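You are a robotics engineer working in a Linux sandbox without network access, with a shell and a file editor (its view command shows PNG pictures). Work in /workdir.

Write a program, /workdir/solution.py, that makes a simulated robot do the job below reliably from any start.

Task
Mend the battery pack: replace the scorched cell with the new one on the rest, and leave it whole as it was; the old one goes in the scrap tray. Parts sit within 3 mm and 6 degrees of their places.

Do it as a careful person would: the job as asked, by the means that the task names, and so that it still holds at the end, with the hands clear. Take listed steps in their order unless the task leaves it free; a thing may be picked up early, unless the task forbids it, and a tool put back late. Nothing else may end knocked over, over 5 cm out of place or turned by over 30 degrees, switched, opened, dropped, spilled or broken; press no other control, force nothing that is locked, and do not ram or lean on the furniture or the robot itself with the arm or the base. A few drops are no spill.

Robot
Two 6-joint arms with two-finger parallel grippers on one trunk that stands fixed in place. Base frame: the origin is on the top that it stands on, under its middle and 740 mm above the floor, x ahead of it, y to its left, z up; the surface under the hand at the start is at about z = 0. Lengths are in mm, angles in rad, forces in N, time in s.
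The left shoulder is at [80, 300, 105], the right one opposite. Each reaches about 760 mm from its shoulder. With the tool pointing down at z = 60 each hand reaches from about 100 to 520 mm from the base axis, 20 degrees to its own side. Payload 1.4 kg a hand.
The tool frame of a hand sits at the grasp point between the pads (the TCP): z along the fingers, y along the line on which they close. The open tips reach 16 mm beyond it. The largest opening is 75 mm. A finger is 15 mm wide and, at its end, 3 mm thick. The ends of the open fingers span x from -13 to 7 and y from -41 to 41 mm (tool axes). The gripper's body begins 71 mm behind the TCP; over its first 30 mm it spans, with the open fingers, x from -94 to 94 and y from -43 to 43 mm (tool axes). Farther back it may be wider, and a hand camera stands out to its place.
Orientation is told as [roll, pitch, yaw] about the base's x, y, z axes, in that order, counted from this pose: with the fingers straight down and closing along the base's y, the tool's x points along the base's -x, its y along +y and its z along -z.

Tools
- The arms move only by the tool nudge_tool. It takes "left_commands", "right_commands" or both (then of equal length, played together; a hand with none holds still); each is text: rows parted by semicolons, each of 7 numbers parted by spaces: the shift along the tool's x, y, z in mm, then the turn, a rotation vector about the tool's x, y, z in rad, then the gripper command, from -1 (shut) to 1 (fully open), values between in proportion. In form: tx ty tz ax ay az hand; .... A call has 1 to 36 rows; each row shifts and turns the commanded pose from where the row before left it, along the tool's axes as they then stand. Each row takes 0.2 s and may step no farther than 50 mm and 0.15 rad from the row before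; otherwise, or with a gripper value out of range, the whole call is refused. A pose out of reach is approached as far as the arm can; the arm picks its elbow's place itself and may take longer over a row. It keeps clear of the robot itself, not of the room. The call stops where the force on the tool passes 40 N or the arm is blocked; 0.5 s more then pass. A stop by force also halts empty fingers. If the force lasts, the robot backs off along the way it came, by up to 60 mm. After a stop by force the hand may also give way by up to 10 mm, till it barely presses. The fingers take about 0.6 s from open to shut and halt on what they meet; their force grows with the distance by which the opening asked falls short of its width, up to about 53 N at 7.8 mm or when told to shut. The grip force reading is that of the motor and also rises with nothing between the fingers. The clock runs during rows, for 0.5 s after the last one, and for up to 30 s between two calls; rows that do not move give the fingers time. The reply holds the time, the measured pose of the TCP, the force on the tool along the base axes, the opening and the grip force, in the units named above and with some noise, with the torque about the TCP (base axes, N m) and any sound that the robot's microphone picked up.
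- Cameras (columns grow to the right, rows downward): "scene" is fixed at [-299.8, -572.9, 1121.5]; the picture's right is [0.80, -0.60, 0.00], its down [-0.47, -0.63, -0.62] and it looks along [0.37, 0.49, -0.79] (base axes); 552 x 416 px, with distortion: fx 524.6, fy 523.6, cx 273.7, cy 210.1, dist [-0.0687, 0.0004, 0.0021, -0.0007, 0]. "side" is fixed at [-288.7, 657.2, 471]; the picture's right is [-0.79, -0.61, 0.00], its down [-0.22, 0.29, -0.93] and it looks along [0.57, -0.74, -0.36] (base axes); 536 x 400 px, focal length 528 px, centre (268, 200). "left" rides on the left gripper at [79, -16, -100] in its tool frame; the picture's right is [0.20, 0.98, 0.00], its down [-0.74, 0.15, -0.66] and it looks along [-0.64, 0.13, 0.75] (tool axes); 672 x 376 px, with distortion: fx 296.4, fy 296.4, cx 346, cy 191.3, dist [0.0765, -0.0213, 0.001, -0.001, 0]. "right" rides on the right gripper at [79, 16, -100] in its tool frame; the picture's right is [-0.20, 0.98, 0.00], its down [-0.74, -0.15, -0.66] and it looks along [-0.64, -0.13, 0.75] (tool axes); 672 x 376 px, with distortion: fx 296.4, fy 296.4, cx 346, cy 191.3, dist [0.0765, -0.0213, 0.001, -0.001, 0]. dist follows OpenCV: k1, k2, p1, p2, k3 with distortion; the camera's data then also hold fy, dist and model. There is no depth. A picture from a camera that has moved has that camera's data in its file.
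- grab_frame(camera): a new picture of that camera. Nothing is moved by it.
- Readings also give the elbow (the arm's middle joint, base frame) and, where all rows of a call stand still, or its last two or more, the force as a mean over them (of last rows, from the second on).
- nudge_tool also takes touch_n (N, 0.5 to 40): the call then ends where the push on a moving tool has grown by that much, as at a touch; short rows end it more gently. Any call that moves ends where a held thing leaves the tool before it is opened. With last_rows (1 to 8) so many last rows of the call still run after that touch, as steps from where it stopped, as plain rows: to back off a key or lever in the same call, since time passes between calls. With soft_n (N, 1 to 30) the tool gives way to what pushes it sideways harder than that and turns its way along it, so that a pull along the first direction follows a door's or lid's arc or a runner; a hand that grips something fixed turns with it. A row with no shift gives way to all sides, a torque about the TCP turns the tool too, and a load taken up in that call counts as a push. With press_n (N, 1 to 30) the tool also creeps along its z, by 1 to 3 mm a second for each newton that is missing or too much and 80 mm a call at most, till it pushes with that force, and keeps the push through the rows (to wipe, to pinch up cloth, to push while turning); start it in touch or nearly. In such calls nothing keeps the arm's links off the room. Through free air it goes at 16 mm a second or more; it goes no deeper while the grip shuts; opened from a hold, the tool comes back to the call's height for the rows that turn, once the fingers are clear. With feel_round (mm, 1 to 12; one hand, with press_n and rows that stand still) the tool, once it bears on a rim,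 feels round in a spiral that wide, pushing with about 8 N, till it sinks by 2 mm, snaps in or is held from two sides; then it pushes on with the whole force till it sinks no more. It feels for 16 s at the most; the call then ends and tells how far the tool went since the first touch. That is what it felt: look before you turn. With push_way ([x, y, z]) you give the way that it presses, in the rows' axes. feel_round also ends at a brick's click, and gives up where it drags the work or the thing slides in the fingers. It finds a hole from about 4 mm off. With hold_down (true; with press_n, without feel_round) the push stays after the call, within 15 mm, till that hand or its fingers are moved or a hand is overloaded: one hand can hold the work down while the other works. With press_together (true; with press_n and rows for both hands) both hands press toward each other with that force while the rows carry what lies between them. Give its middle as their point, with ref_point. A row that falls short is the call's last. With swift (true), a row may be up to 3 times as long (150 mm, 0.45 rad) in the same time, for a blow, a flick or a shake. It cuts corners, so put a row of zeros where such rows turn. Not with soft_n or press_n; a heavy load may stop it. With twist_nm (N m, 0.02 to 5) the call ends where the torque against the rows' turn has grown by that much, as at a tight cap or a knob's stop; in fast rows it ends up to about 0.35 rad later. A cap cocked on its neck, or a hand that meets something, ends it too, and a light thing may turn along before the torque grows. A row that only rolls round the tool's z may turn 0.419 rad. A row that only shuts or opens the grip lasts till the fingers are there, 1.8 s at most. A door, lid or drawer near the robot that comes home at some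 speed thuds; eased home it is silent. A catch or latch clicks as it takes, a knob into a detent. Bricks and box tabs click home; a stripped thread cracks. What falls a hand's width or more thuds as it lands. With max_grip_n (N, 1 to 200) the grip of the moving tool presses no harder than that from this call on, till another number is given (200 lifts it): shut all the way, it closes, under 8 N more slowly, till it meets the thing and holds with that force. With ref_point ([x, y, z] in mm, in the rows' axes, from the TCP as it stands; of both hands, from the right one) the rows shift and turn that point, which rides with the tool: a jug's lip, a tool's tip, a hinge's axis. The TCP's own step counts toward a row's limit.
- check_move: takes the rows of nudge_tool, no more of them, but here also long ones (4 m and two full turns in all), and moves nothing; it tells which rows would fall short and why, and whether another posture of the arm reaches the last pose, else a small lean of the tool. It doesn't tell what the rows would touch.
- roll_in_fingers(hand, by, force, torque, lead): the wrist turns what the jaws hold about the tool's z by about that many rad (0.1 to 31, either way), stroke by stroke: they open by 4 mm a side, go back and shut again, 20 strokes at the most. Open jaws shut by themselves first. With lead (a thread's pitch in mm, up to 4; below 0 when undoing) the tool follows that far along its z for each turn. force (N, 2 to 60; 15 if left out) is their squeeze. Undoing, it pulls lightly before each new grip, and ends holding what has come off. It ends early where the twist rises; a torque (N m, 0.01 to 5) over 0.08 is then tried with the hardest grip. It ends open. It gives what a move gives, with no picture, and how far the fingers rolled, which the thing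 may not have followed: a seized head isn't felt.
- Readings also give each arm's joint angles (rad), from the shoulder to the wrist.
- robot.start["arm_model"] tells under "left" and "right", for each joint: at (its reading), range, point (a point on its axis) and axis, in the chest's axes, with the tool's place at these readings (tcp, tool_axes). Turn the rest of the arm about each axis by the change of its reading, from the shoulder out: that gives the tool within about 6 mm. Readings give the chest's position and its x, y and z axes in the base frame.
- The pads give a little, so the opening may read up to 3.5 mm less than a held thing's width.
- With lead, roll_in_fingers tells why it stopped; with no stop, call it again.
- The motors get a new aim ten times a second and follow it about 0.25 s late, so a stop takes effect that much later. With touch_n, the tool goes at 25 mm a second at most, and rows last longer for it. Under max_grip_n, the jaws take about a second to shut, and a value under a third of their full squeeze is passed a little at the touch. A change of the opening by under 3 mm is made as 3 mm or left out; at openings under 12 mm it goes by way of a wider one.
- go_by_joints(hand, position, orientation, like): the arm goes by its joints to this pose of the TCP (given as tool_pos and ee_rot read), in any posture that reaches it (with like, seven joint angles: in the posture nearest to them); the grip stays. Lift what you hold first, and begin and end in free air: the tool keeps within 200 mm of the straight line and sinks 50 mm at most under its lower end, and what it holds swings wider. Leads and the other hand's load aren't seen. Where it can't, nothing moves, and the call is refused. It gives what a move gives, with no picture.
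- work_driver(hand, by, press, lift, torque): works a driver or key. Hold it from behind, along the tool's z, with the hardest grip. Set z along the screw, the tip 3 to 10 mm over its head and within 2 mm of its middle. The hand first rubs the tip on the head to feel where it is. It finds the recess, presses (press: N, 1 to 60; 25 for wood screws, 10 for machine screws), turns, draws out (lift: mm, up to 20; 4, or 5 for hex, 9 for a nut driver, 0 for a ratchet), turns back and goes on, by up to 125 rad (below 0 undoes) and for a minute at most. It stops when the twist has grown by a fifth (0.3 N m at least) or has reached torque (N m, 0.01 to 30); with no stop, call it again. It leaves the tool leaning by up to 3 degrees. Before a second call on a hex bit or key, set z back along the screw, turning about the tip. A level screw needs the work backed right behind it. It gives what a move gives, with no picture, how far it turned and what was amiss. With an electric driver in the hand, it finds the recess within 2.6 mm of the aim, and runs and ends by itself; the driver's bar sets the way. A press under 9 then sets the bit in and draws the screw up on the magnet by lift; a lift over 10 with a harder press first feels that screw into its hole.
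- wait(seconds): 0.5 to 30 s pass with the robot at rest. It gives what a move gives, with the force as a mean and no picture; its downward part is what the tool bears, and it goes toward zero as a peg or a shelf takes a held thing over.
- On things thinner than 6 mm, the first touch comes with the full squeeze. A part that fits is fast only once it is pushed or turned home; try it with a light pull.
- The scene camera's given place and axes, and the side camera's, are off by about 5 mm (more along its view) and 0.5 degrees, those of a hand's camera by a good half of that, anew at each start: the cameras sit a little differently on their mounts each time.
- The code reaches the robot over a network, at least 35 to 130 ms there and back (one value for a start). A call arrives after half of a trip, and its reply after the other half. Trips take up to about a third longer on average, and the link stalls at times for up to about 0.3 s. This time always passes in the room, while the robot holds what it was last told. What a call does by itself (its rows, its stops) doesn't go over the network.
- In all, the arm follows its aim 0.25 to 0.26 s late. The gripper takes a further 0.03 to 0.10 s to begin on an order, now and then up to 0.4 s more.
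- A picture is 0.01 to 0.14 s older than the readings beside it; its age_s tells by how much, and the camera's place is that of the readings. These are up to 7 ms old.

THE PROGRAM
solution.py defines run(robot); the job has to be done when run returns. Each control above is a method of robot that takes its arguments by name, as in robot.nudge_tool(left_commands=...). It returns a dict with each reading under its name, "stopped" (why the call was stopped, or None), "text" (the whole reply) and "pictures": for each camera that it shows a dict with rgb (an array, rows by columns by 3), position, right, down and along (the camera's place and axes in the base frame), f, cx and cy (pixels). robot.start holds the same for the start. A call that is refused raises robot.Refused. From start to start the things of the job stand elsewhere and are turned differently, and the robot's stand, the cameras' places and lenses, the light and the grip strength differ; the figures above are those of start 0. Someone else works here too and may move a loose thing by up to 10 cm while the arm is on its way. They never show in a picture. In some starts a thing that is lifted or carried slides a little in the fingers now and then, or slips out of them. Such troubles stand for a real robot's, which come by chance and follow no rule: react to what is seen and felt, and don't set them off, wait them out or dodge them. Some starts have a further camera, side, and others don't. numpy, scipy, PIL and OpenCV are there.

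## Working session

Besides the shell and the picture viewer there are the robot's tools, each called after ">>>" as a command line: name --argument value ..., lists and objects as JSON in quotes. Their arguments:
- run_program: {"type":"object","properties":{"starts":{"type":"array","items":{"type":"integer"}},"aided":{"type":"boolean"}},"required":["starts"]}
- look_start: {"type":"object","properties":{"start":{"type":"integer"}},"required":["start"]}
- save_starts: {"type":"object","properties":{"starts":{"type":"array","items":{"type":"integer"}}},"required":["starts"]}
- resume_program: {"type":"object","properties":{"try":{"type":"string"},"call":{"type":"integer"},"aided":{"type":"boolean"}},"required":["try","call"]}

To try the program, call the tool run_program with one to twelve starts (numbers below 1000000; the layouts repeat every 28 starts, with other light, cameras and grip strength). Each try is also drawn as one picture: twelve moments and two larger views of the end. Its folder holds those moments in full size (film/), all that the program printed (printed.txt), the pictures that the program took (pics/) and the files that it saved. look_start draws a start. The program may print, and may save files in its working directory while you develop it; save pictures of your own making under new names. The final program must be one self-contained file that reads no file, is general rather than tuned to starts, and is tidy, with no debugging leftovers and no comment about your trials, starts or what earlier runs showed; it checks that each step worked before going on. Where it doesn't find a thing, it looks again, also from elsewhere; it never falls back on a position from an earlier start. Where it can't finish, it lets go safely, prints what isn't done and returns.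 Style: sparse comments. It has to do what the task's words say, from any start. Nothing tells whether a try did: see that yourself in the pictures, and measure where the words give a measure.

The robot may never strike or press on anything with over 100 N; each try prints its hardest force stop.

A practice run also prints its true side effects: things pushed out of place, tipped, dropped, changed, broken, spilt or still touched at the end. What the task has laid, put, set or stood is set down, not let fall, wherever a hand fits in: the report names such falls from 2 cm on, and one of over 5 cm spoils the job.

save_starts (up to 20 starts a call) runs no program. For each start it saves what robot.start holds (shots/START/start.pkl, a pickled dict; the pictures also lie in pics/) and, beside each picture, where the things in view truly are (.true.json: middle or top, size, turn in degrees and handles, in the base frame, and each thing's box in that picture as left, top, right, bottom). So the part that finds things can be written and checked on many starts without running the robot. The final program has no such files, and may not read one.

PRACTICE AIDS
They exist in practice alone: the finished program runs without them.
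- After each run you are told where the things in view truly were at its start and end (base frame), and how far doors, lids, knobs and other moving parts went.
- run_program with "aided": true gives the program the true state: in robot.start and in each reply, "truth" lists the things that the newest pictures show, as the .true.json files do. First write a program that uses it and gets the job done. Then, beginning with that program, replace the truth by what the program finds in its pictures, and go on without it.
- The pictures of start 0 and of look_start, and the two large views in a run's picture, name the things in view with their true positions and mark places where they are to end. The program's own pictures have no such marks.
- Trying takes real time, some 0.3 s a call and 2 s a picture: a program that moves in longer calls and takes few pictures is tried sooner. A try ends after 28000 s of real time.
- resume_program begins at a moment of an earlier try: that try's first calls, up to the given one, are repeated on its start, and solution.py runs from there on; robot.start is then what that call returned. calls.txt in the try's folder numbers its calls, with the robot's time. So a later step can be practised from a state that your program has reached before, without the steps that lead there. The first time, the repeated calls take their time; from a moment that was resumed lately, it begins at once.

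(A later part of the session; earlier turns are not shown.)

```bash
cd /workdir && cat src/g_task.py
```

```text
# ---------------------------------------------------------------- the job

SURVEY = [(-0.15, 1.95), (0.25, 1.0), (0, -1.0), (0.1, -1.9)]
WORTH_MOVING, MISSES_IN_A_ROW, MISSES_IN_ALL = 1.0, 10, 40
LID_TRIES = [(0, 0.3), (0, 0.3), (0, 1.4), (0, -0.8), (1.2, 0.3), (-1.2, 0.3)]
TRAY_SEATS = [(0, shift(z=13) @ turn(Z, angle)) for angle in np.arange(12) * np.pi / 6]


class Job:
    def __init__(self, robot):
        self.robot = robot
        self.arms = left, right = [Arm(robot, 'left', 1), Arm(robot, 'right', -1)]
        left.other, right.other = right, left
        self.scene = Scene(self.arms)
        self.done, self.origin, self.benches, self.misses = set(), None, [], 0

    # Looking

    def look(self, arm, wanted=(), pictures=None):
        view = View((pictures or self.robot.grab_frame(camera=arm.name)['pictures'])[arm.name], arm)
        self.scene.observe(view, [self.scene.root(part) for part in wanted])
        return view

    def confirm(self, arm, part):
        view, root = self.look(arm, [part]), self.scene.root(part)
        if root.seen is not view:
            root.seen = None
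            raise Setback('the %s is not where it was' % root.name)

    def survey(self, wanted, pictures=None):
        """Looks all over the table from above."""
        scene = self.scene
        first = [scene.shell] * (scene.shell in wanted)
        views = [self.look(arm, first, pictures) for arm in self.arms if pictures]
        for arm in self.arms:
            self.go_home(arm)
        for arm in self.arms:
            for wrist in SURVEY:
                arm.follow([mirrored(arm, np.r_[-0.65, -0.25, -0.27, 1.48, wrist])], 40)
                views.append(self.look(arm, first))
            self.go_home(arm)
        for view in views:
            scene.age(view.arm, view.q)
            for part in wanted:
                if part is not scene.shell:
                    scene.track(view, part, part.seen is None)
            scene.chart(view)

    def view_of(self, point, eyes, across=False):
        """Looks at a point from a side other than those of the earlier looks."""
        cost, *plan = plan_view(self.scene, point, eyes, across)
        if cost > UNFIT:
            raise Setback('there is no place to look from')
        arm, q = plan
        self.go_home(arm.other)
        self.travel(arm, q)
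        eyes.append((arm.pose() @ arm.mount)[:3, 3])
        return arm

    def find(self, part):
        part, eyes = self.scene.root(part), []
        while part.seen is None and part.local is not None and len(eyes) < 3:
            point = self.scene.pose(part)[:3, 3]
            if plan_view(self.scene, point, eyes, False)[0] > UNFIT:
                break
            self.look(self.view_of(point, eyes), [part])
        if part.seen is None:
            self.survey([part])
        if part.seen is None:
            raise Setback('the %s is not to be seen' % part.name)

    def inspect(self):
        """Tells which bay holds the scorched cell, and which way each cell points."""
        scene, eyes = self.scene, []
        votes = np.zeros((len(BAYS), 3, HIDDEN + 1))
        scene.put(scene.contents, scene.shell, shift(), SEATED)
        self.find(scene.shell)
        for x in (0, 70, -70, 0):
            view = self.look(self.view_of(apply(scene.pose(scene.shell), [x, 0, 12]), eyes, True), [scene.shell])
            facing = offset(scene.pose(scene.shell) @ BAYS[0], scene.camera(view))[1:3]
            y, z = 8.5 * facing / norm(facing)
            for i, bay in enumerate(BAYS):
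                votes[i] += [scene.shares(view, bay[0, 3] + np.linspace(*span, 8), (y - 3, y, y + 3), 12 + z)
                             for span in ((-20, 20), (27, 31), (-31, -27))]
            seen = votes[..., :HIDDEN].sum(2)
            shares = votes / (seen[..., None] + 0.01)
            teal, ways = shares[:, 0, TEAL], shares[:, 1, RED] - shares[:, 2, RED]
            if seen.min() > 0.5 and (teal < 0.3).sum() == 1 and abs(ways).min() > 0.3:
                for cell, i in zip([scene.old] + scene.cells, np.argsort(teal)):
                    cell.seat = BAYS[i] @ turn(Z, np.pi * (ways[i] < 0))
                    scene.put(cell, scene.shell, cell.seat, SEATED * [4, 1, 1, 1, 1, 1])
                scene.new.seat, scene.contents.parent, scene.contents.local = scene.old.seat, None, None
                return scene.track(view, scene.shell, True)
        scene.shell.seen = None
        raise Setback('the scorched cell was not made out')

    # Moving

    def travel(self, arm, q):
        if q is None:
            raise Setback('a pose is out of reach')
        arm.follow(Space(self.scene, arm, max(arm.width, arm.opening)).path(q), 25 if self.scene.load(arm) else 38)

    def go_home(self, arm):
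        if not arm.in_step:
            arm.reset_aim()
        if abs(arm.q - mirrored(arm, HOME)).max() > 0.1:
            arm.opening = 0
            self.travel(arm, mirrored(arm, HOME))

    def over(self, arm, T, height):
        """A load comes and goes straight up and down, an empty hand along its fingers."""
        return (raised if self.scene.load(arm) else backed)(T, height)

    def rise(self, arm, height=HOVER, leave=raised):
        goals = (leave(arm.pose(), height * share) for share in (1, 0.8, 0.6, 0.4))
        arm.line(next((goal for goal in goals if arm.joints(goal) is not None), arm.pose()), 12, free=False)

    def hover(self, arm, part, tool, height=HOVER):
        """Brings the tool over its pose in the part's frame, following the part by sight."""
        scene = self.scene
        scene.target = arm, scene.pose(part) @ tool
        high = arm.joints(self.over(arm, scene.pose(part) @ tool, height + 25))
        extra = 25 * (not scene.load(arm) and Space(scene, arm, arm.opening).cost(high) < 2)
        for _ in range(4):
            self.travel(arm, arm.joints(self.over(arm, scene.pose(part) @ tool, height + extra)))
            self.confirm(arm, part)
            goal = scene.pose(part) @ tool
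            if Space(scene, arm, arm.width, scene.shell, True, part).work(goal, exits=()) > UNFIT:
                raise Setback('the %s has to be reached another way' % part.name)
            error = offset(self.over(arm, goal, height + extra), arm.pose())
            if norm(error[:3]) < 12 and norm(error[3:]) < 0.1:
                return
        raise Setback('the hand did not come to rest over the %s' % part.name)

    def descend(self, arm, part, tool, height, tolerance):
        for first in (True, False):
            before = self.over(arm, self.scene.pose(part) @ tool, height)
            arm.line(before, 12)
            if self.look(arm, [part]) is self.scene.root(part).seen or not first:
                break
            arm.line(self.over(arm, self.scene.pose(part) @ tool, HOVER), 12)
            self.confirm(arm, part)
        goal = self.over(arm, self.scene.pose(part) @ tool, height)
        if norm((goal - before)[:3, 3]) > 12:
            raise Setback('the %s has moved' % part.name)
        arm.settle(goal, tolerance)

    # Handling

    def close_on(self, arm, part, tool, opening):
        scene, arm.opening = self.scene, opening
        self.hover(arm, part, tool)
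        self.descend(arm, part, tool, 22, 1.2)
        arm.line(scene.pose(part) @ tool, 8)
        arm.settle(scene.pose(part) @ tool, 1.5, tries=3)
        if norm(offset(scene.pose(part) @ tool, arm.pose())[:3]) > (6 if part.round and not part.parent else 4):
            raise Setback('the fingers did not get round the %s' % part.name)
        arm.grip(0)
        if not -4 < arm.width - part.width(tool) < 2:
            arm.held_width = 0
            raise Setback('the fingers missed the %s' % part.name)
        scene.shake(scene.root(part), 1.5)

    def held_as(self, arm, part, grasp, local):
        """Where the part lies in the fingers that have just shut on it."""
        error = offset(arm.pose() @ inverse(grasp), self.scene.pose(part))
        closing = abs(local[1, :3]).round()
        return local @ twist(error * np.r_[1 - closing, closing])

    def take(self, arm, part, local):
        self.scene.bare |= self.scene.distances(self.scene.family(part)) < 15
        self.scene.put(part, arm, local, IN_HAND)
        arm.weight, part.dropped = part.weight, False

    def release(self, arm, parent, local, spread):
        arm.ease_off()
        self.scene.put(self.scene.load(arm), parent, local, spread)
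        arm.let_go()
        self.rise(arm)

    def came_free(self, arm):
        with contextlib.suppress(Setback):
            low = HOVER + 25 - arm.pose()[2, 3]
            if not self.scene.load(arm) and arm.opening == 0 and arm.width > 5:
                arm.let_go()
            if low > 15:
                self.rise(arm, low, raised if self.scene.load(arm) else backed)
            return True

    def withdraw(self):
        """Brings both hands up into free air, a pulling one first."""
        order = sorted(self.arms, key=lambda arm: -arm.force)
        for arm in order:
            with contextlib.suppress(Setback):
                arm.ease_off()
        stuck = [arm for arm in order if not self.came_free(arm)]
        for arm in stuck:
            with contextlib.suppress(Setback):
                if arm.other not in stuck:
                    self.go_home(arm.other)
            self.came_free(arm)
        for arm in self.arms:
            if not arm.in_step:
                arm.reset_aim()

    def goal_cost(self, arm, part, local, base, seats):
        return min(plan_place(self.scene, arm, part, local, base, seats)[0], RELAY) if seats else 0

    def best_grasp(self, part, pose, base, seats):
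        return plan_pick(self.scene, part, pose, lambda arm, local: self.goal_cost(arm, part, local, base, seats))

    def pick(self, part, base=None, seats=()):
        """Takes a loose part, if possible so that it can go straight to one of the seats."""
        self.find(part)
        cost, *plan = self.best_grasp(part, self.scene.pose(part), base, seats)
        if cost > UNFIT and part.round:
            cost, *plan = plan_pick(self.scene, part, self.scene.pose(part), lambda arm, local: 0, far_grasps)
        if cost > UNFIT:
            part.seen = None
            raise Setback('the %s is out of reach' % part.name)
        arm, grasp, local = plan
        self.go_home(arm.other)
        self.close_on(arm, part, grasp, opening_for(part, grasp))
        self.take(arm, part, self.held_as(arm, part, grasp, local))
        if part is self.scene.shell:
            self.origin = self.origin or (arm, arm.q, part.local)
        self.rise(arm)

    def hold_down(self, arm, part, hold, opening):
        arm.opening = opening
        if opening:
            self.close_on(arm, part, hold, opening)
        else:
            self.hover(arm, part, hold)
            self.descend(arm, part, hold, 12, 1.0)
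            arm.line(raised(self.scene.pose(part) @ hold, -2), 6, free=False)
        arm.push(-HARDEST, rows=5)

    def pull_out(self, part, base=None, seats=()):
        """One hand holds the pack down while the other pulls the part out of its seat."""
        scene = self.scene
        self.find(scene.shell)
        cost, *plan = plan_pull(scene, part, lambda arm, local: self.goal_cost(arm, part, local, base, seats) / 6)
        if cost > UNFIT:
            self.done.discard(scene.shell)
            raise Setback('both hands do not fit in at the %s' % part.name)
        puller, grasp, local, (held, hold, opening) = plan
        holder = puller.other
        self.go_home(puller)
        self.hold_down(holder, held, hold, opening)
        self.close_on(puller, part, grasp, opening_for(part, grasp))
        gap = (holder.pose() - scene.pose(held) @ hold)[:3, 3]
        if norm(gap[:2]) > 13 or gap[2] < -18:
            raise Setback('the holding fingers slid off')
        local, q, start = self.held_as(puller, part, grasp, local), puller.q, puller.pose()
        pressed = holder.pose()[2, 3]
        try:
            for force in np.linspace(0, HARDEST, 10)[2:]:
                puller.push(force, q, 2)
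                lift, yielded = puller.pose()[2, 3] - start[2, 3], holder.pose()[2, 3] - pressed
                if lift > 22 or yielded > 4:
                    break
        finally:
            if puller.emptied():
                scene.drop(part)
        if lift < 22 + 2.2 * max(yielded, 0):
            scene.tight = True
            self.done.discard(scene.shell)
            raise Setback('the %s sits too tight' % part.name)
        self.take(puller, part, local)
        with contextlib.suppress(Shortfall):
            puller.line(raised(start, HOVER), 15, free=False)
        self.withdraw()
        scene.shake(scene.shell, 3)
        self.look(holder, [scene.shell])

    def lay_down(self, arm, base, seat):
        """Sets the held part down on the table or in the tray."""
        scene, part = self.scene, self.scene.load(arm)
        if base:
            self.hover(arm, base, seat @ inverse(part.local))
        else:
            scene.target = arm, seat @ inverse(part.local)
            self.travel(arm, arm.joints(raised(seat @ inverse(part.local), HOVER)))
            self.look(arm, [part])
        goal = scene.pose(base) @ seat @ inverse(part.local)
        arm.line(raised(goal, 10), 10)
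        arm.settle(raised(goal, 10), 2.5, apply(part.local, part.ends()), 3)
        arm.line(raised(goal, -4), 5, free=False)
        floor = part.lowest(goal @ part.local)
        if (scene.pose(part) - goal @ part.local)[2, 3] > 13:
            scene.bare &= norm(MAP - goal[:3, 3] * [1, 1, 0]) > 30
            raise Setback('something lies under the %s' % part.name)
        self.release(arm, None, raised(part.flat(scene.pose(part)), floor), LAID)
        self.look(arm, [part])

    def park(self, part, base=None, seats=()):
        """Lays the held part on bare table, from where it can go on to one of the seats."""
        scene, arm = self.scene, part.parent
        self.go_home(arm.other)
        space, options = Space(scene, arm, arm.width + 14, alone=True), []
        near = scene.pose(part)
        if seats:
            near = shift(*([330, 0, 0] - near[:3, 3])) @ near
        elif part in scene.clips:
            near = scene.pose(scene.shell) @ shift(2.2 * part.seat[0, 3])
        for cost, spot in free_spots(scene, part, near)[:2000]:
            if len(options) == 40:
                break
            cost += space.work(spot @ inverse(part.local))
            if cost < UNFIT:
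                options.append((cost, spot))
        if seats:
            options = [(cost + self.best_grasp(part, spot, base, seats)[0], spot) for cost, spot in options]
        cost, *spot = cheapest(options)
        if cost > UNFIT:
            raise Setback('there is no room to put the %s down' % part.name)
        self.lay_down(arm, None, *spot)

    def set_down_here(self, part):
        """Lowers the held part till it meets whatever lies below, and lets go."""
        arm, start = part.parent, part.parent.pose()
        for depth in np.arange(10, part.lowest(self.scene.pose(part)) + 20, 10):
            arm.line(raised(start, -depth), 5, free=False)
            if (arm.pose() - start)[2, 3] + depth > 12:
                break
        self.release(arm, None, self.scene.pose(part), ASKEW)

    def fetch(self, part, base, seats):
        """Gets the part into a hand that can take it to a seat, by way of the table if need be."""
        for _ in range(4):
            if base:
                self.find(base)
            if part.parent not in self.arms:
                self.pick(part, base, seats)
            cost, *seat = plan_place(self.scene, part.parent, part, part.local, base, seats)
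            if cost < RELAY:
                self.go_home(part.parent.other)
                return part.parent, *seat
            self.park(part, base, seats)
        raise Setback('no grasp takes the %s to its place' % part.name)

    def move(self, part, seats, base=None):
        arm, seat = self.fetch(part, base, seats)
        self.lay_down(arm, base, seat)

    def lower(self, arm, part, seat, entry, clearance):
        """Lowers the held part so that it is exactly over its seat at the height where it enters."""
        goal = self.scene.pose(self.scene.shell) @ seat @ inverse(part.local)
        q = arm.joints(raised(goal, entry))
        if q is None:
            raise Setback('a pose is out of reach')
        q[1] += clearance / jacobian(arm.side, q)[2, 1]
        arm.line(arm.pose(q), 10)
        arm.settle(arm.pose(q), 0.5, apply(part.local, part.ends()), 8)
        arm.dip(clearance + 4, 4)

    def misfit(self, part, seat):
        """How far the part's ends are from their places in the pack."""
        pose = inverse(self.scene.pose(self.scene.shell) @ seat) @ self.scene.pose(part)
        return apply(pose, part.ends()) - part.ends()

    def press_in(self, arm, part, seat, force):
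        scene, arm.sounds = self.scene, ''
        arm.line(scene.pose(scene.shell) @ seat @ inverse(part.local), 4, free=False)
        q = arm.q
        for share in (0.35, 0.6, 0.8, 1) if force > 10 else (1,):
            if not arm.sounds:
                arm.push(-force * share, q, 2)
        arm.push(-3)
        scene.shake(scene.shell, 1)
        scene.P = scene.loosened(part, SLID / 5, arm.pose())

    # Steps

    def bring_pack(self):
        """Puts the pack where both hands can work on it, unless it lies well enough."""
        pack = self.scene.shell
        if pack.parent is None:
            self.find(pack)
            self.benches = plan_bench(self.scene)
        if pack.parent or self.benches[0][0] > WORTH_MOVING:
            self.move(pack, self.benches)
        self.done.add(pack)

    def take_off_clip(self):
        scene = self.scene
        if scene.shell not in self.done or self.misses > 1:
            self.bring_pack()
        clips = [clip for clip in scene.clips if clip.parent is scene.shell]
        self.pull_out(min(clips, key=lambda clip: plan_pull(scene, clip)[0]))

    def return_pack(self):
        scene, (arm, q, local) = self.scene, self.origin
        spots = [(0, scene.shell.flat(arm.pose(q) @ local))]
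        if on_map(scene.distances([scene.tray]), apply(spots[0][1], np.linspace(*scene.shell.ends()))).min() < 20:
            spots = free_spots(scene, scene.shell, spots[0][1], 3)[:20]
        self.move(scene.shell, spots)
        self.origin = None

    def take_off_lid(self):
        scene, lid = self.scene, self.scene.lid
        self.pick(lid, None, varied(lid, free_spots(scene, lid, scene.pose(lid)), 80, 30))

    def scrap_old_cell(self):
        self.move(self.scene.old, TRAY_SEATS, self.scene.tray)
        self.done.add(self.scene.old)

    def check_tray(self):
        scene = self.scene
        scene.tray.seen = scene.old.seen = None
        self.find(scene.tray)
        self.find(scene.old)
        inside = abs(offset(scene.pose(scene.tray), scene.pose(scene.old))[:3]) < (52, 37, 30)
        if not inside.all():
            self.done.remove(scene.old)
            raise Setback('the scorched cell is not in the tray')
        self.done.add(scene.tray)

    def insert_new_cell(self):
        scene, cell = self.scene, self.scene.new
        arm, seat = self.fetch(cell, scene.shell, [(0, cell.seat)])
        self.hover(arm, scene.shell, seat @ inverse(cell.local))
        self.descend(arm, scene.shell, seat @ inverse(cell.local), 22, 2)
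        self.lower(arm, cell, seat, 12, 7)
        self.press_in(arm, cell, seat, 30)
        self.release(arm, scene.shell, seat, SEATED)
        self.check_new_cell()

    def check_new_cell(self):
        """Measures the height of the cell's ends from the side."""
        scene, cell = self.scene, self.scene.new
        arm = self.view_of(scene.pose(cell)[:3, 3], [], True)
        scene.put(cell, scene.shell, cell.seat, SEATED * [5, 2, 20, 1, 100, 10])
        if self.look(arm, [cell]) is not cell.seen or self.misfit(cell, cell.seat)[:, 2].max() > 3:
            raise Setback('the new cell is not home')
        scene.put(cell, scene.shell, cell.seat, SEATED * [4, 1, 2, 1, 10, 1])
        self.done.add(cell)

    def press_new_cell(self):
        """Presses on the higher end of a cell that has not gone home."""
        scene, cell = self.scene, self.scene.new
        place = np.clip(300 * cell.local[2, 0], -15, 15)
        scene.put(cell, scene.shell, cell.seat, SEATED)
        spaces = [Space(scene, arm, 0, scene.shell, alone=True) for arm in self.arms]
        holds = [hold for _, hold, _ in presses_on(cell, range(-20, 21, 10))]
        cost, arm, hold = cheapest((space.work(scene.pose(cell) @ hold, -FIRM, [backed]) + abs(hold[0, 3] - place) / 8,
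                                    space.arm, hold) for space in spaces for hold in holds)
        if cost > UNFIT:
            raise Setback('the new cell is out of reach')
        self.go_home(arm.other)
        self.hold_down(arm, cell, raised(hold, 4), 0)
        self.withdraw()
        self.check_new_cell()

    def close_lid(self):
        scene, lid = self.scene, self.scene.lid
        arm, seat = self.fetch(lid, scene.shell, [(0, lid.seat)])
        self.hover(arm, scene.shell, plan_aside(scene, arm, seat @ inverse(lid.local)), 0)
        arm.line(raised(scene.pose(scene.shell) @ seat @ inverse(lid.local), 30), 12)
        x, y = LID_TRIES[self.misses % len(LID_TRIES)]
        way = scene.plug.local[1, 1] if scene.plug in scene.known() else (-1) ** self.misses
        self.lower(arm, lid, shift(x, way * y) @ seat, 8, 10)
        # The rim may catch on the connector: it slides off that, or else the clips draw it off.
        self.press_in(arm, lid, shift(y=-2.5 * way) @ seat, 8)
        self.look(arm, [lid])
        if self.misfit(lid, seat)[:, 2].max() > 4.5:
            raise Setback('the lid did not go on')
        self.release(arm, scene.shell, seat, SEATED)
        self.done.add(lid)

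    def stand_up(self, clip):
        """Gives a fallen clip a quarter turn: the hand takes it leaning one way and sets it down leaning the other."""
        scene, pose = self.scene, self.scene.pose(clip)
        axis = pose[:3, 1] if pose[2, 2] < -0.7 else np.cross(pose[:3, 2], [0, 0, 1])
        clip.handle = inverse(pose) @ raised(shift(*pose[:3, 3]) @ turn(Z, np.arctan2(-axis[0], axis[1])), 3)
        seats = [(cost / 2 + 5 * left, clip.resting(shift(*spot[:3, 3]) @ turn(Z, angle) @ turn(Y, np.pi / 2 - left)
                                                    @ inverse(clip.handle)))
                 for cost, spot in varied(clip, free_spots(scene, clip, pose), 90, 6)
                 for angle in np.arange(12) * np.pi / 6 for left in (0.15, 0.3)]
        self.move(clip, seats)

    def stands(self, clip):
        self.find(clip)
        clip.handle = np.eye(4)
        return self.scene.pose(clip)[2, 2] > 0.7

    def retrieve(self, part):
        """Goes on with a part that has slipped on its way out of the pack."""
        scene = self.scene
        self.find(part)
        pose = inverse(scene.pose(scene.shell) @ part.seat) @ scene.pose(part)
        if part is scene.lid:
            self.take_off_lid()
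        elif norm(pose[:3, 3] * [1, 1, 0.5]) < 7 and abs(pose[0, 0]) > 0.97:
            scene.put(part, scene.shell, part.seat, SEATED * 3)
            part.dropped = False
        elif part is scene.old:
            self.scrap_old_cell()
        elif self.stands(part):
            self.pick(part)
        else:
            self.stand_up(part)

    def clip_on(self, clip):
        scene, pack = self.scene, self.scene.shell
        if clip.parent is None and not self.stands(clip):
            return self.stand_up(clip)
        arm, seat = self.fetch(clip, pack, [(0, clip.seat)] + [(4, clip.seat @ turn(Z, np.pi))] * (self.misses > 3))
        self.hover(arm, pack, seat @ inverse(clip.local))
        for x, y in (0, 0), (0, 0), (1.5, 1), (-1.5, -1):
            self.descend(arm, pack, seat @ inverse(clip.local), 30, 3)
            self.lower(arm, clip, shift(x, y) @ seat, 22, 7)
            arm.line(raised(scene.pose(pack) @ shift(x) @ seat @ inverse(clip.local), 4), 6, free=False)
            if self.misfit(clip, seat)[:, 2].mean() < 13:
                self.look(arm, [pack])
                arm.settle(raised(scene.pose(pack) @ shift(x) @ seat @ inverse(clip.local), 3), 0.8)
                self.press_in(arm, clip, shift(x) @ seat, HARDEST)
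                if arm.sounds:
                    self.done.add(clip)
                    return self.release(arm, pack, seat, SEATED * 3)
            scene.P = scene.loosened(clip, SLID / 5, arm.pose())
        raise Setback('a clip did not snap home')

    def next_step(self):
        """What is to be done next, in words and as a function; None when all is done."""
        scene = self.scene
        held = next((part for part in scene.parts if part.parent in self.arms), None)
        if scene.new not in self.done:
            if held in [scene.lid] + scene.clips:
                return 'put the %s aside' % held.name, lambda: self.park(held)
            for part in [scene.lid, scene.old] + scene.clips:
                if part.dropped:
                    return 'take up the fallen %s' % part.name, lambda: self.retrieve(part)
            if any(clip.parent is scene.shell for clip in scene.clips):
                return 'take off a clip', self.take_off_clip
            if scene.lid.parent is scene.shell:
                return 'take off the lid', self.take_off_lid
            if scene.old.seat is None:
                return 'find the scorched cell', self.inspect
            if scene.old.parent is scene.shell:
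                return 'take out the scorched cell', lambda: self.pull_out(scene.old, scene.tray, TRAY_SEATS)
            if scene.old not in self.done:
                return 'lay the scorched cell in the tray', self.scrap_old_cell
            if scene.new.parent is scene.shell:
                return 'press the new cell home', self.press_new_cell
            return 'put in the new cell', self.insert_new_cell
        if scene.lid not in self.done:
            return 'put on the lid', self.close_lid
        for clip in sorted(scene.clips, key=lambda clip: clip is not held):
            if clip not in self.done:
                return 'put on a clip', lambda: self.clip_on(clip)
        if self.origin is not None:
            return 'put the pack back', self.return_pack
        if scene.old not in self.done:
            return 'lay the scorched cell in the tray', self.scrap_old_cell
        if scene.tray not in self.done:
            return 'check the tray', self.check_tray

    def recover(self):
        scene = self.scene
        for arm in self.arms:
            if arm.emptied():
                arm.held_width = arm.weight = 0
                if scene.load(arm):
                    scene.drop(scene.load(arm))
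        self.withdraw()
        if scene.shell.local is not None:
            scene.shake(scene.shell, 3)

    def attempt(self, task, action):
        scene = self.scene
        scene.target = None
        try:
            action()
            scene.failed, self.misses = [], 0
        except (Setback, np.linalg.LinAlgError) as setback:
            print('Could not %s this time: %s.' % (task, setback))
            scene.failed += [scene.target] if scene.target else []
            self.misses += 1
            self.recover()

    def finish(self):
        """Sets down whatever is still held, at worst where it is, and takes both hands away."""
        for arm in self.arms:
            for action in [self.park] * 3 + [self.set_down_here] * 2:
                if part := self.scene.load(arm):
                    self.attempt('set the %s down' % part.name, lambda: action(part))
        for arm in self.arms * 2:
            if not self.scene.load(arm):
                self.attempt('take the %s hand away' % arm.name, lambda: self.go_home(arm))

    def run(self):
        wanted = [self.scene.shell, self.scene.tray, self.scene.new]
        self.attempt('look around', lambda: self.survey(wanted, self.robot.start['pictures']))
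        setbacks = 0
        while (step := self.next_step()) and self.misses < MISSES_IN_A_ROW and setbacks < MISSES_IN_ALL:
            self.attempt(*step)
            setbacks += self.misses > 0
        self.finish()
        print('Not done: %s, and all that follows.' % step[0] if step else 'The pack is mended.')


def run(robot):
    Job(robot).run()
```

```bash
cd /workdir && cat src/d_parts.py && grep -n "handle" src/*.py
```

```text
# ---------------------------------------------------------------- parts

class Solid:
    """A box, or a rod along x, of one colour, with points and directions along its edges."""

    def __init__(self, colour, xs, ys, zs, rod=False):
        self.colour, self.rod = colour, rod
        self.low, self.high = np.sort(np.array([xs, ys, zs], float)).T
        self.middle, self.half = (self.low + self.high) / 2, (self.high - self.low) / 2
        self.hull = np.array(list(itertools.product(xs, ys, zs)) * 2, float)
        points, ways = [], []
        if rod:
            angles = np.arange(16) * np.pi / 8
            ring = np.c_[0 * angles, np.cos(angles), np.sin(angles)]
            points = [[x, 0, 0] + self.middle * [0, 1, 1] + ring * self.half[1] for x in xs]
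            ways = [np.cross([1, 0, 0], ring)] * 2
            self.hull = np.vstack(points)[::2]
        for axis in () if rod else np.flatnonzero(self.half > 1.4):
            for corner in self.hull[:8]:
                if corner[axis] == self.low[axis] and (self.half[Z] > 0.2 or corner[Z] == self.high[Z]):
                    points.append(self.along(corner, axis))
                    ways.append(0 * points[-1] + np.eye(3)[axis])
        self.points, self.ways = np.vstack(points), np.vstack(ways)

    def along(self, point, axis):
        count = int(2 * (2 * self.half[axis]) ** 0.65)
        line = np.tile(point, (count, 1))
        line[:, axis] = np.linspace(self.low[axis] + 1, self.high[axis] - 1, count)
        return line

    def edges(self, eye):
        _, y, z = eye - self.middle
        if not self.rod or np.hypot(y, z) <= self.half[1]:
            return self.points, self.ways
        angles = np.arctan2(z, y) + np.array([-1, 1]) * np.arccos(self.half[1] / np.hypot(y, z))
        sides = np.vstack([self.along(self.middle + self.half * [0, np.cos(a), np.sin(a)], X) for a in angles])
        return np.vstack([self.points, sides]), np.vstack([self.ways, 0 * sides + [1, 0, 0]])

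    def depths(self, eye, ways):
        """How far along each ray from the eye the solid is met."""
        ends = (np.array([self.low, self.high])[..., None] - eye[:, None]) / (ways + 1e-12)
        enter, leave = ends.min(0), ends.max(0)
        if self.rod:
            start, square = (eye - self.middle)[1:], ways[1] ** 2 + ways[2] ** 2 + 1e-12
            nearest = -(start @ ways[1:]) / square
            chord = nearest ** 2 - (start @ start - self.half[1] ** 2) / square
            chord = np.sign(chord) * np.sqrt(abs(chord))
            enter[1:], leave[1:] = nearest - chord, nearest + chord
        enter = enter.max(0)
        return np.where((enter <= leave.min(0)) & (enter > 0), enter, np.inf)


def both(half):
    return np.array([-half, half])


def cell_solids(colour, face=TABLE):
    """The wrap, the red band at the positive end, and the bare faces, which mirror what the cell lies on."""
    pieces = (colour, (-32.4, 26), 8.8), (RED, (26, 32.4), 8.9), (face, (-32.5, -31), 8.1), (face, (31, 32.5), 8.1)
    return [Solid(shade, xs, both(radius), both(radius), True) for shade, xs, radius in pieces]


SHELL = [Solid(DARK, both(148), both(17), (0, 5.8))] + [
    Solid(DARK, (142 * s, 145.5 * s), both(13.5), (0, 13.7)) for s in (-1, 1)] + [
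    Solid(HIDDEN, (x - 4, x + 4), both(9.5), (2.5, 21.5), True) for x in range(-138, 139, 69)]
PLUG = [Solid(DARK, both(24.3), (17, 30), (0, 8.6)), Solid(YELLOW, both(17.5), (21.5, 30.8), (3, 9.6))]
LID = [Solid(DARK, both(148), both(17), both(9.5)), Solid(WHITE, both(35.3), both(12.25), (9.7, 9.72))]
CLIP = [Solid(YELLOW, both(9.15), both(20.45), (10.7, 13.3))] + [
    Solid(YELLOW, both(9.15), (17.3 * s, 20.45 * s), (-13, 13.3)) for s in (-1, 1)]
TRAY = [Solid(RED, both(57), both(42), (0, 4))] + [
    Solid(RED, xs, ys, (2, 28)) for s in (-1, 1)
    for xs, ys in (((57 * s, 60 * s), both(43)), (both(58), (42 * s, 45 * s)))]
LID_SEAT = shift(z=15.5)
CLIP_SEATS = [shift(x, 0, 15) for x in (-104, 104)]
BAYS = [shift(x, 0, 12) for x in (-103.5, -34.5, 34.5, 103.5)]
CONTENTS = [Solid(HIDDEN, both(136), both(8.7), (3.3, 20.7), True)] + [
    Solid(TEAL, bay[0, 3] + both(26), both(8.8), (3.2, 20.8), True) for bay in BAYS]


class Part:
    """A rigid thing whose parent is the table (None), another part or an arm."""

    def __init__(self, name, solids, marks=(), rests=(np.eye(4),), blur=1.0, play=1.0, depth=4.0,
                 handle=np.eye(4), weight=0.0):
        self.name, self.solids, self.marks, self.rests = name, solids, marks, rests
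        self.blur, self.play, self.depth, self.handle, self.weight = blur, np.array(play), depth, handle, weight
        self.parent = self.local = self.laid = self.seen = self.seat = None
        self.round, self.dropped = solids[0].rod, False
        self.hull = np.vstack([solid.hull for solid in solids])

    def lowest(self, T):
        return apply(T, self.hull)[:, 2].min()

    def resting(self, T):
        """The pose T, moved up or down onto the table."""
        return raised(T, -self.lowest(T))

    def flat(self, T):
        """The pose T, tipped onto the nearest face and laid on the table."""
        up = T[:3, abs(T[2, :3]).argmax()]
        tip = Rotation.align_vectors([0, 0, np.sign(up[2])], up)[0].as_rotvec()
        return self.resting(shift(*T[:3, 3]) @ twist(np.r_[0, 0, 0, tip]) @ shift(*-T[:3, 3]) @ T)

    def width(self, grasp):
        return np.ptp(apply(inverse(grasp), self.hull)[:, 1])

    def ends(self):
        return np.outer([-1, 1], [self.hull[:, 0].max(), 0, 0])


src/d_parts.py:84:                 handle=np.eye(4), weight=0.0):
src/d_parts.py:86:        self.blur, self.play, self.depth, self.handle, self.weight = blur, np.array(play), depth, handle, weight
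src/e_scene.py:41:        self.shell = Part('pack', SHELL, (YELLOW, WHITE, TEAL), depth=1.5, handle=LID_SEAT, weight=2.5)
src/f_plan.py:179:        T = part.resting(turn(Z, heading(near @ part.handle) + angle) @ inverse(part.handle))
src/f_plan.py:202:        level = part.handle @ tool_at(lean, spin, part.depth)
src/g_task.py:477:        clip.handle = inverse(pose) @ raised(shift(*pose[:3, 3]) @ turn(Z, np.arctan2(-axis[0], axis[1])), 3)
src/g_task.py:479:                                                    @ inverse(clip.handle)))
src/g_task.py:486:        clip.handle = np.eye(4)
```

```bash
cd /workdir && cat src/f_plan.py && cat dev/ed.py build.sh
```

```text
# ---------------------------------------------------------------- planning

HOME = np.array([-0.1, -0.45, -0.55, 1.45, 0, 0])
FOLDED = np.array([0, -0.5, 0.2, 1.3, 0, 0])
# The trunk, the shoulders and their feet: x, y, radius and height.
COLUMNS = np.array([(0, 0, 50, 2000), (60, 300, 55, 150), (60, -300, 55, 150), (60, 255, 50, 95), (60, -255, 50, 95)])
RANDOM = np.random.default_rng(0)
TALL, CLUTTER, HOVER = 275, 28, 45
UNFIT, RELAY = 100, 12
FIRM, HARDEST = 27, 35


def mirrored(arm, q):
    return q * np.array([arm.side, 1, 1, 1, arm.side, arm.side])


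def tool_at(lean=0.0, spin=0.0, depth=0.0):
    """The tool's pose when its fingertips reach about `depth` below the origin."""
    return shift(z=5 * abs(np.sin(lean))) @ turn(Y, lean) @ turn(Z, spin) @ DOWN @ shift(2, 0, depth - 16)


def tilt(T):
    return np.arccos(np.clip(-T[2, 2], -1, 1))


def backed(T, height):
    """The tool drawn back along its fingers till it is about that much higher."""
    return T @ shift(z=-height / max(-T[2, 2], 0.6))


def cheapest(options):
    return min(options, key=lambda option: option[0], default=(np.inf,))


def apart(first, second):
    """The smallest gap between two arms' spheres; the first may be a stack of postures."""
    gaps = norm(first[..., None, :3] - second[:, None, :, :3]) - first[..., None, 3] - second[:, None, :, 3]
    return gaps.min((-1, -2, -3)) - 5


def from_columns(spheres):
    beside = norm(spheres[..., None, :2] - COLUMNS[:, :2]) - COLUMNS[:, 2]
    return (np.maximum(beside, spheres[..., 2:3] - COLUMNS[:, 3]) - spheres[..., 3:]).min()


def crowding(gaps):
    gaps = np.asarray(gaps)
    return np.exp(-gaps.clip(0) / 12) + (gaps < 0) * (UNFIT - gaps)


class Space:
    """Rates an arm's postures by how clear they are of the robot, of tall things and of the parts."""

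    def __init__(self, scene, arm, width, touched=None, alone=False, without=None):
        self.scene, self.arm, self.width = scene, arm, width
        self.other = None if alone else arm.other.spheres()
        solids = [(part, solid) for part in scene.known() for solid in part.solids
                  if without not in (part, scene.root(part)) and not scene.carrier(part)]
        self.frames = np.array([inverse(scene.pose(p) @ shift(*s.middle)) for p, s in solids]).reshape(-1, 4, 4)
        self.halves = np.array([solid.half for _, solid in solids]).reshape(-1, 1, 3)
        self.touched = [touched is not None and touched in (part, part.parent) for part, _ in solids]

    def cost(self, q, working=False):
        """In work the fingers may be at the table and at the touched thing; else all stays above the clutter."""
        if q is None or joint_room(q) < 0:
            return 10 * UNFIT
        whole, load = self.arm.spheres(q, self.width), self.scene.load(self.arm)
        if load and not working:
            points = apply(self.arm.pose(q) @ load.local, np.vstack([solid.points[::5] for solid in load.solids]))
            whole = np.hstack([whole[:, :-3], [np.c_[points, 0 * points[:, 0]]] * 2, whole[:, -3:]])
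        centres, heights, radii = whole[0, :-3, :3], whole[0, :-3, 2], whole[0, :-3, 3]
        local = centres @ self.frames[:, :3, :3].transpose(0, 2, 1) + self.frames[:, None, :3, 3]
        to_parts = norm((abs(local) - self.halves).clip(0)) - radii
        to_floor = heights - radii - (0 if working else CLUTTER)
        if working:
            to_parts[self.touched, :len(FINGER) * 2] += 30
            to_floor[[0, 1, len(FINGER), len(FINGER) + 1]] += 30
        # Tall things mostly slope away, so coming over their foot is only discouraged.
        level = on_map(self.scene.from_tall, centres)
        above = np.minimum(heights - TALL, level + 200)
        upright, sloped = (np.maximum(gap, above) - radii for gap in (level, 0.94 * level + 0.3 * heights))
        gaps = [to_parts.min(initial=UNFIT), to_floor.min(), from_columns(whole[:, :-3]), sloped.min(),
                150 * joint_room(q)]
        if self.other is not None:
            gaps.append(apart(whole, self.other))
        return crowding(gaps).sum() + np.logaddexp(0, -upright.min() / 15)

    def work(self, T, force=0, exits=(backed, raised)):
        """The cost of reaching T, pushing upward there with that force, and leaving by the exits."""
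        q = self.arm.joints(T)
        cost = self.cost(q, True) + 2 * tilt(T) ** 2
        for arm, failed in self.scene.failed:
            cost += 3 * (arm is self.arm) * np.exp(-norm(offset(failed, T) / np.repeat([60, 0.25], 3)))
        if force and cost < UNFIT:
            allowed = np.clip(force, -HARDEST, HARDEST)
            aim, share = self.arm.pushing(q, allowed)
            gap = from_columns(self.arm.spheres(aim, self.width)[1, :-3])
            cost += min((force - share * allowed) ** 2 / 14, 20) + np.logaddexp(0, -gap / 4)
        for leave in exits:
            if cost < UNFIT / 2:
                cost += 0.5 * self.cost(self.arm.joints(leave(T, HOVER)))
        return cost if cost < UNFIT / 2 else np.inf

    def swept(self, T, recoil=0):
        """The room that the arm takes at T, on its way there, and when a pull of that force comes free."""
        postures = [self.arm.joints(pose) for pose in (T, backed(T, HOVER))]
        if recoil:
            postures += [self.arm.pushing(postures[0], recoil)[0], self.arm.joints(raised(T, HOVER))]
        return np.hstack([self.arm.spheres(q, self.width) for q in postures])

    def leg(self, start, end, arch):
        """Joint waypoints that keep the tool's height even, but for an arch."""
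        first, last = self.arm.pose(start)[:3, 3], self.arm.pose(end)[:3, 3]
        length = max(norm(last - first), 150 * abs(end - start).max())
        path = []
        for t in np.linspace(0, 1, int(length / 25) + 2)[1:-1]:
            q = start + (end - start) * t
            T = self.arm.pose(q)
            height = first[2] + (last[2] - first[2]) * t + min(arch, length / 5) * np.sin(np.pi * t) ** 0.5
            level = self.arm.joints(raised(T, height - T[2, 3]))
            path.append(q if level is None else level)
        return path + [end]

    def path(self, goal):
        """The direct way if it is clear, else one from two trees that grow out of both ends till they meet."""
        start = np.clip(self.arm.q, LOWER, UPPER)
        ends, limit = [(q, self.cost(q)) for q in (start, goal)], 1.2
        if ends[1][1] > max(UNFIT, ends[0][1]):
            raise Setback('there is no room for the %s arm' % self.arm.name)

        def clear(q):
            return self.cost(q) < max([limit] + [cost + 0.4 for end, cost in ends if abs(q - end).max() < 0.35])

        def run(a, b, arch=0):
            return list(itertools.takewhile(clear, self.leg(a, b, arch)))

        def direct(a, b):
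            legs = (run(a, b, arch) for arch in (15 if self.scene.load(self.arm) else 40, 0))
            return next((leg for leg in legs if leg and leg[-1] is b), None)

        route, trees = direct(start, goal), ([[start]], [[goal]])
        if route:
            return route
        for limit in np.geomspace(1.2, 3, 400):
            target = np.array([start, goal, FOLDED]).T @ RANDOM.dirichlet([0.4, 0.4, 0.15])
            target = np.clip(target + RANDOM.normal(0, RANDOM.uniform(0.05, 0.4), 6), LOWER, UPPER)
            met = []
            for tree in trees:
                branch = min(tree, key=lambda branch: norm(branch[-1] - target))
                leg = run(branch[-1], target)
                tree += [branch + leg[:n + 1] for n in range(len(leg))]
                met += [tree[-1]] if leg and leg[-1] is target else []
            if len(met) == 2:
                stops, route = met[0] + met[1][-2::-1], [start]
                while len(stops) > 1:
                    legs = ((n, direct(stops[0], stops[n])) for n in range(len(stops) - 1, 1, -2))
                    n, leg = next((found for found in legs if found[1]), (1, stops[1:2]))
                    stops, route = stops[n:], route + leg
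                return route[1:]
        raise Setback('the %s arm has no clear way' % self.arm.name)


def room_for(scene, part):
    """The map of distances to anything but bare table and the part itself."""
    own = scene.family(part)
    others = [other for other in scene.known() if other not in own]
    return np.minimum(distance_to(~scene.bare & (scene.distances(own) > 15)) + 15, scene.distances(others))


def free_spots(scene, part, near, stiffness=0.7):
    """Poses at which the part can lie on bare table, clear of things and of the robot, those near a pose first."""
    room = room_for(scene, part)
    half = abs(part.hull).max(0)
    grid = MAP[MAP[:, 0, 0] > 90][::4, ::4].reshape(-1, 3)
    options, costs = [], norm(grid - near[:3, 3]) / 150
    if part is not scene.shell:
        costs += (200 - norm(grid[:, None, :2] - COLUMNS[:, :2]).min(1)).clip(0) / 40
    for angle in np.arange(-np.pi, np.pi, np.pi / 8):
        T = part.resting(turn(Z, heading(near @ part.handle) + angle) @ inverse(part.handle))
        axis = apply(T, np.linspace(-half, half, 11) * [1, 0, 0])
        gaps = on_map(room, grid[:, None] + axis).min(1) - half[1]
        totals = costs + stiffness * abs(angle) + (60 - gaps).clip(0) / 12
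        options += [(cost, shift(*spot) @ T) for cost, spot in zip(totals[gaps > 25], grid[gaps > 25])]
    return sorted(options, key=lambda option: option[0])


def varied(part, spots, gap, count):
    """The first spots that differ from each other by the gap."""
    chosen, ends = [], np.full((1, 2, 3), np.inf)
    for cost, spot in spots[:4000]:
        placed = apply(spot, part.ends())
        if len(chosen) < count and norm(ends - placed).max(1).min() > gap:
            chosen.append((cost, spot))
            ends = np.vstack([ends, [placed]])
    return chosen


def grasps(part):
    """Tool poses in the part's frame, each with the pose that the part then has in the hand."""
    free = part.round and part.parent is None
    for lean, spin in itertools.product(np.linspace(-0.7, 0.7, 11), (0, np.pi)):
        level = part.handle @ tool_at(lean, spin, part.depth)
        for roll in (0, -0.3, 0.3) if free else (0,):
            yield turn(X, roll) @ level, inverse(level)
        if free:
            yield turn(Z, np.pi / 2) @ level, inverse(turn(Z, np.pi / 2) @ level)


def far_grasps(cell):
    """Grasps off the middle and more from the side, which reach a little farther."""
    for lean, spin, x in itertools.product(np.linspace(-0.7, 0.7, 11), (0, np.pi), (-14, 0, 14)):
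        level = shift(x) @ tool_at(lean, spin, cell.depth - 1)
        for roll in np.linspace(-0.48, 0.48, 7):
            yield turn(X, roll) @ level, inverse(level)


def opening_for(part, grasp):
    narrow = part.round and (part.parent or abs(grasp[2, 1]) > 0.1)
    return min(part.width(grasp) + (13 if narrow else 22), 75)


def plan_place(scene, arm, part, local, base, seats):
    """The best of the seats in `base` for a part that lies so in the hand."""
    space = Space(scene, arm, part.width(inverse(local)) + 10, scene.shell, alone=True, without=part)
    if base is scene.shell and (abs(local[1, 1]) < 0.95 or local[2, 2] > -0.7):
        seats = ()
    force = -FIRM if base is scene.shell and part is not scene.lid else 0
    return cheapest((cost + space.work(scene.pose(base) @ seat @ inverse(local), force), seat) for cost, seat in seats)


def plan_pick(scene, part, pose, onward, choices=grasps):
    """The best arm and grasp for the part at that pose, counting the cost of going on with it."""
    # Something unseen may lie against a cell: where its sides could not be had, its ends are tried in turn.
    tries = [abs(pose[:3, 0] @ T[:3, 1]) < 0.7 for _, T in scene.failed if norm((T - pose)[:3, 3]) < 40]
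    options, by_ends = [], -2 * RELAY if part.round and 2 * sum(tries) > len(tries) else 3
    for arm in scene.arms:
        space = Space(scene, arm, 0, scene.shell, alone=True, without=part)
        for grasp, local in choices(part):
            space.width = opening_for(part, grasp)
            cost = space.work(pose @ grasp) + 4 * abs(grasp[2, 1]) + by_ends * abs(local[1, 0])
            if cost < UNFIT:
                options.append((cost + onward(arm, local), arm, grasp, local))
    return cheapest(options)


def grips_along(part, places):
    """Holds on a seated part, each as the part, the tool's pose in its frame and the opening on the way."""
    return [(part, shift(x) @ grasp, opening_for(part, grasp)) for x in places for grasp, _ in grasps(part)]


def presses_on(part, places):
    """Holds with the shut fingertips level across the top of a seated part."""
    top = part.hull[:, 2].max()
    return [(part, shift(x, 0, top) @ turn(Z, spin) @ turn(X, roll) @ tool_at(), 0) for x in places
            for roll in np.linspace(-0.5, 0.5, 7) for spin in (-1.9, -1.57, -1.2, 1.2, 1.57, 1.9)]


def holds_near(scene, seat):
    """Ways to hold the pack down against a pull at the seat, each with the push that it takes for each newton."""
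    if scene.lid.parent is scene.shell:
        places = np.sign(seat) * np.arange(0, 66, 13)
        holds = grips_along(scene.lid, places) + presses_on(scene.lid, places)
    else:
        holds = [hold for cell in scene.cells
                 for hold in grips_along(cell, (-13, 0, 13)) + presses_on(cell, range(-20, 21, 10))]
    for part, hold, opening in holds:
        place = apply(part.local @ hold, [0, 0, 12])[0]
        leverage = (148 + np.sign(seat - place) * seat) / (148 + np.sign(seat - place) * place)
        if leverage < 2 and (part.local @ hold)[0, 2] * np.sign(seat - place) > -0.1:
            yield leverage, (part, hold, opening)


def plan_pull(scene, part, onward=lambda arm, local: 0):
    """The arm and grasp that pull a part out of the pack, and how the other hand holds the pack down."""
    options, force = [], FIRM + 5 * scene.tight
    for puller in scene.arms:
        space, pulls, swept = Space(scene, puller, 0, scene.shell, alone=True), [], []
        for grasp, local in grasps(part):
            space.width = opening_for(part, grasp)
            cost = space.work(scene.pose(part) @ grasp, force)
            if cost < UNFIT:
                pulls.append((cost + onward(puller, local), puller, grasp, local))
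                swept.append(space.swept(scene.pose(part) @ grasp, 0.85 * force))
        space, swept = Space(scene, puller.other, 0, scene.shell, alone=True), np.array(swept)
        for leverage, hold in holds_near(scene, part.local[0, 3]) if pulls else ():
            held, tool, space.width = hold
            cost = space.work(scene.pose(held) @ tool, 5 - force * leverage, [backed])
            if cost + min(pull[0] for pull in pulls) < min(cheapest(options)[0], UNFIT):
                cost += leverage - 1 + (space.width == 0) * (2 if held.round else 0.5)
                near = crowding(apart(swept, space.swept(scene.pose(held) @ tool)))
                options = [cheapest(options + [(cost + pull[0] + 2 * n, *pull[1:], hold)
                                               for pull, n in zip(pulls, near)])]
    return cheapest(options)


def plan_bench(scene):
    """Poses of the pack at which both hands can work on it, with their costs; the first is where it lies."""
    pack, room, options = scene.shell, room_for(scene, scene.shell), []
    weights = np.array([0.15 + (clip.parent is pack) for clip in scene.clips])
    weights /= weights.sum()

    def awkward(spot):
        reach = norm(apply(spot, pack.ends() / 4)[:, None, :2] - COLUMNS[1:, :2]).max()
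        return max(reach - 430, 0) / 30 + max(190 - spot[0, 3], 0) / 30

    spots = [(cost + awkward(spot), spot) for cost, spot in free_spots(scene, pack, shift(270) @ turn(Z, np.pi / 2), 1)
             if spot[1, 0] > 0.01]
    for _, spot in [(0, pack.local)] + varied(pack, sorted(spots, key=lambda spot: spot[0]), 40, 70):
        cramped, pulls = (67 - on_map(room, apply(spot, np.linspace(*pack.ends(), 11))).min()).clip(0) / 25, []
        for clip in scene.clips:
            promising = cramped + weights.min() * sum(pulls) < cheapest(options)[0] + 2
            with scene.supposing(pack, None, spot), scene.supposing(clip, pack, clip.seat):
                pulls.append(plan_pull(scene, clip)[0] if promising else np.inf)
        options += [(cramped + weights @ pulls, spot), (cramped + weights @ pulls[::-1], spot @ turn(Z, np.pi))]
        if len(options) > 14 and cheapest(options)[0] < 3 + len(options) / 12:
            break
    least = min(cheapest(options)[0], UNFIT)
    return [(cost - least, spot) for cost, spot in options]


def plan_aside(scene, arm, tool):
    """A tool pose over and beside the given one on the pack, from which the camera sees past the held lid."""
    space, options = Space(scene, arm, arm.width, alone=True), []
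    for y in -45, 45, -25, 25:
        aside = shift(0, y, 35) @ tool
        T = scene.pose(scene.shell) @ aside
        hidden = (aside @ arm.mount)[1, 3] * np.sign(y) / 15 + (45 - abs(y)) / 5
        options.append((space.work(T, exits=()) + space.cost(arm.joints(T)) + hidden, aside))
    return cheapest(options)[1]


def plan_view(scene, point, avoid, across):
    """The best arm and posture for a look at a point: not from the places to avoid, and maybe across the pack."""
    options = []
    for arm in scene.arms:
        space = Space(scene, arm, 0, alone=True)
        for spin, lean, distance in itertools.product(np.arange(12) * np.pi / 6, (-0.3, 0, 0.3, 0.6), (100, 170)):
            T = shift(*point) @ turn(Z, spin) @ tool_at(lean) @ shift(30, 0, -distance)
            eye, q = (T @ arm.mount)[:3, 3], arm.joints(T)
            cost = space.cost(q) + abs(lean) + distance / 200 + sum(3 * np.exp(-norm(eye - e) / 80) for e in avoid)
            if across:
                cost += 6 * max(0.55 - abs(scene.pose(scene.shell)[:3, 1] @ (eye - point)) / norm(eye - point), 0)
            if cost < UNFIT and not scene.load(arm):
                options.append((cost + 0.2 * norm(q - arm.q), arm, q))
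    return cheapest(options)


def sub(f,a,b,n=1):
    f='/workdir/src/'+[x for x in __import__('os').listdir('/workdir/src') if x.startswith(f)][0]
    s=open(f).read(); assert s.count(a)>=1,(f,a); open(f,'w').write(s.replace(a,b) if n==0 else s.replace(a,b,n))
def between(f,a,b,new):
    f='/workdir/src/'+[x for x in __import__('os').listdir('/workdir/src') if x.startswith(f)][0]
    s=open(f).read(); i=s.index(a); j=s.index(b,i+1); open(f,'w').write(s[:i]+new+s[j:])
#!/bin/bash
# usage: build.sh [final | resume FOLDER CALL]
cd /workdir; cat src/[a-g]_*.py > solution.py
if [ "$1" != final ]; then cat dev/tail.py >> solution.py; fi
if [ "$1" = resume ]; then sed -i "s/^RESUME = None/RESUME = ('$2', $3)/" solution.py; fi
python3 -m py_compile solution.py && wc -l solution.py
```

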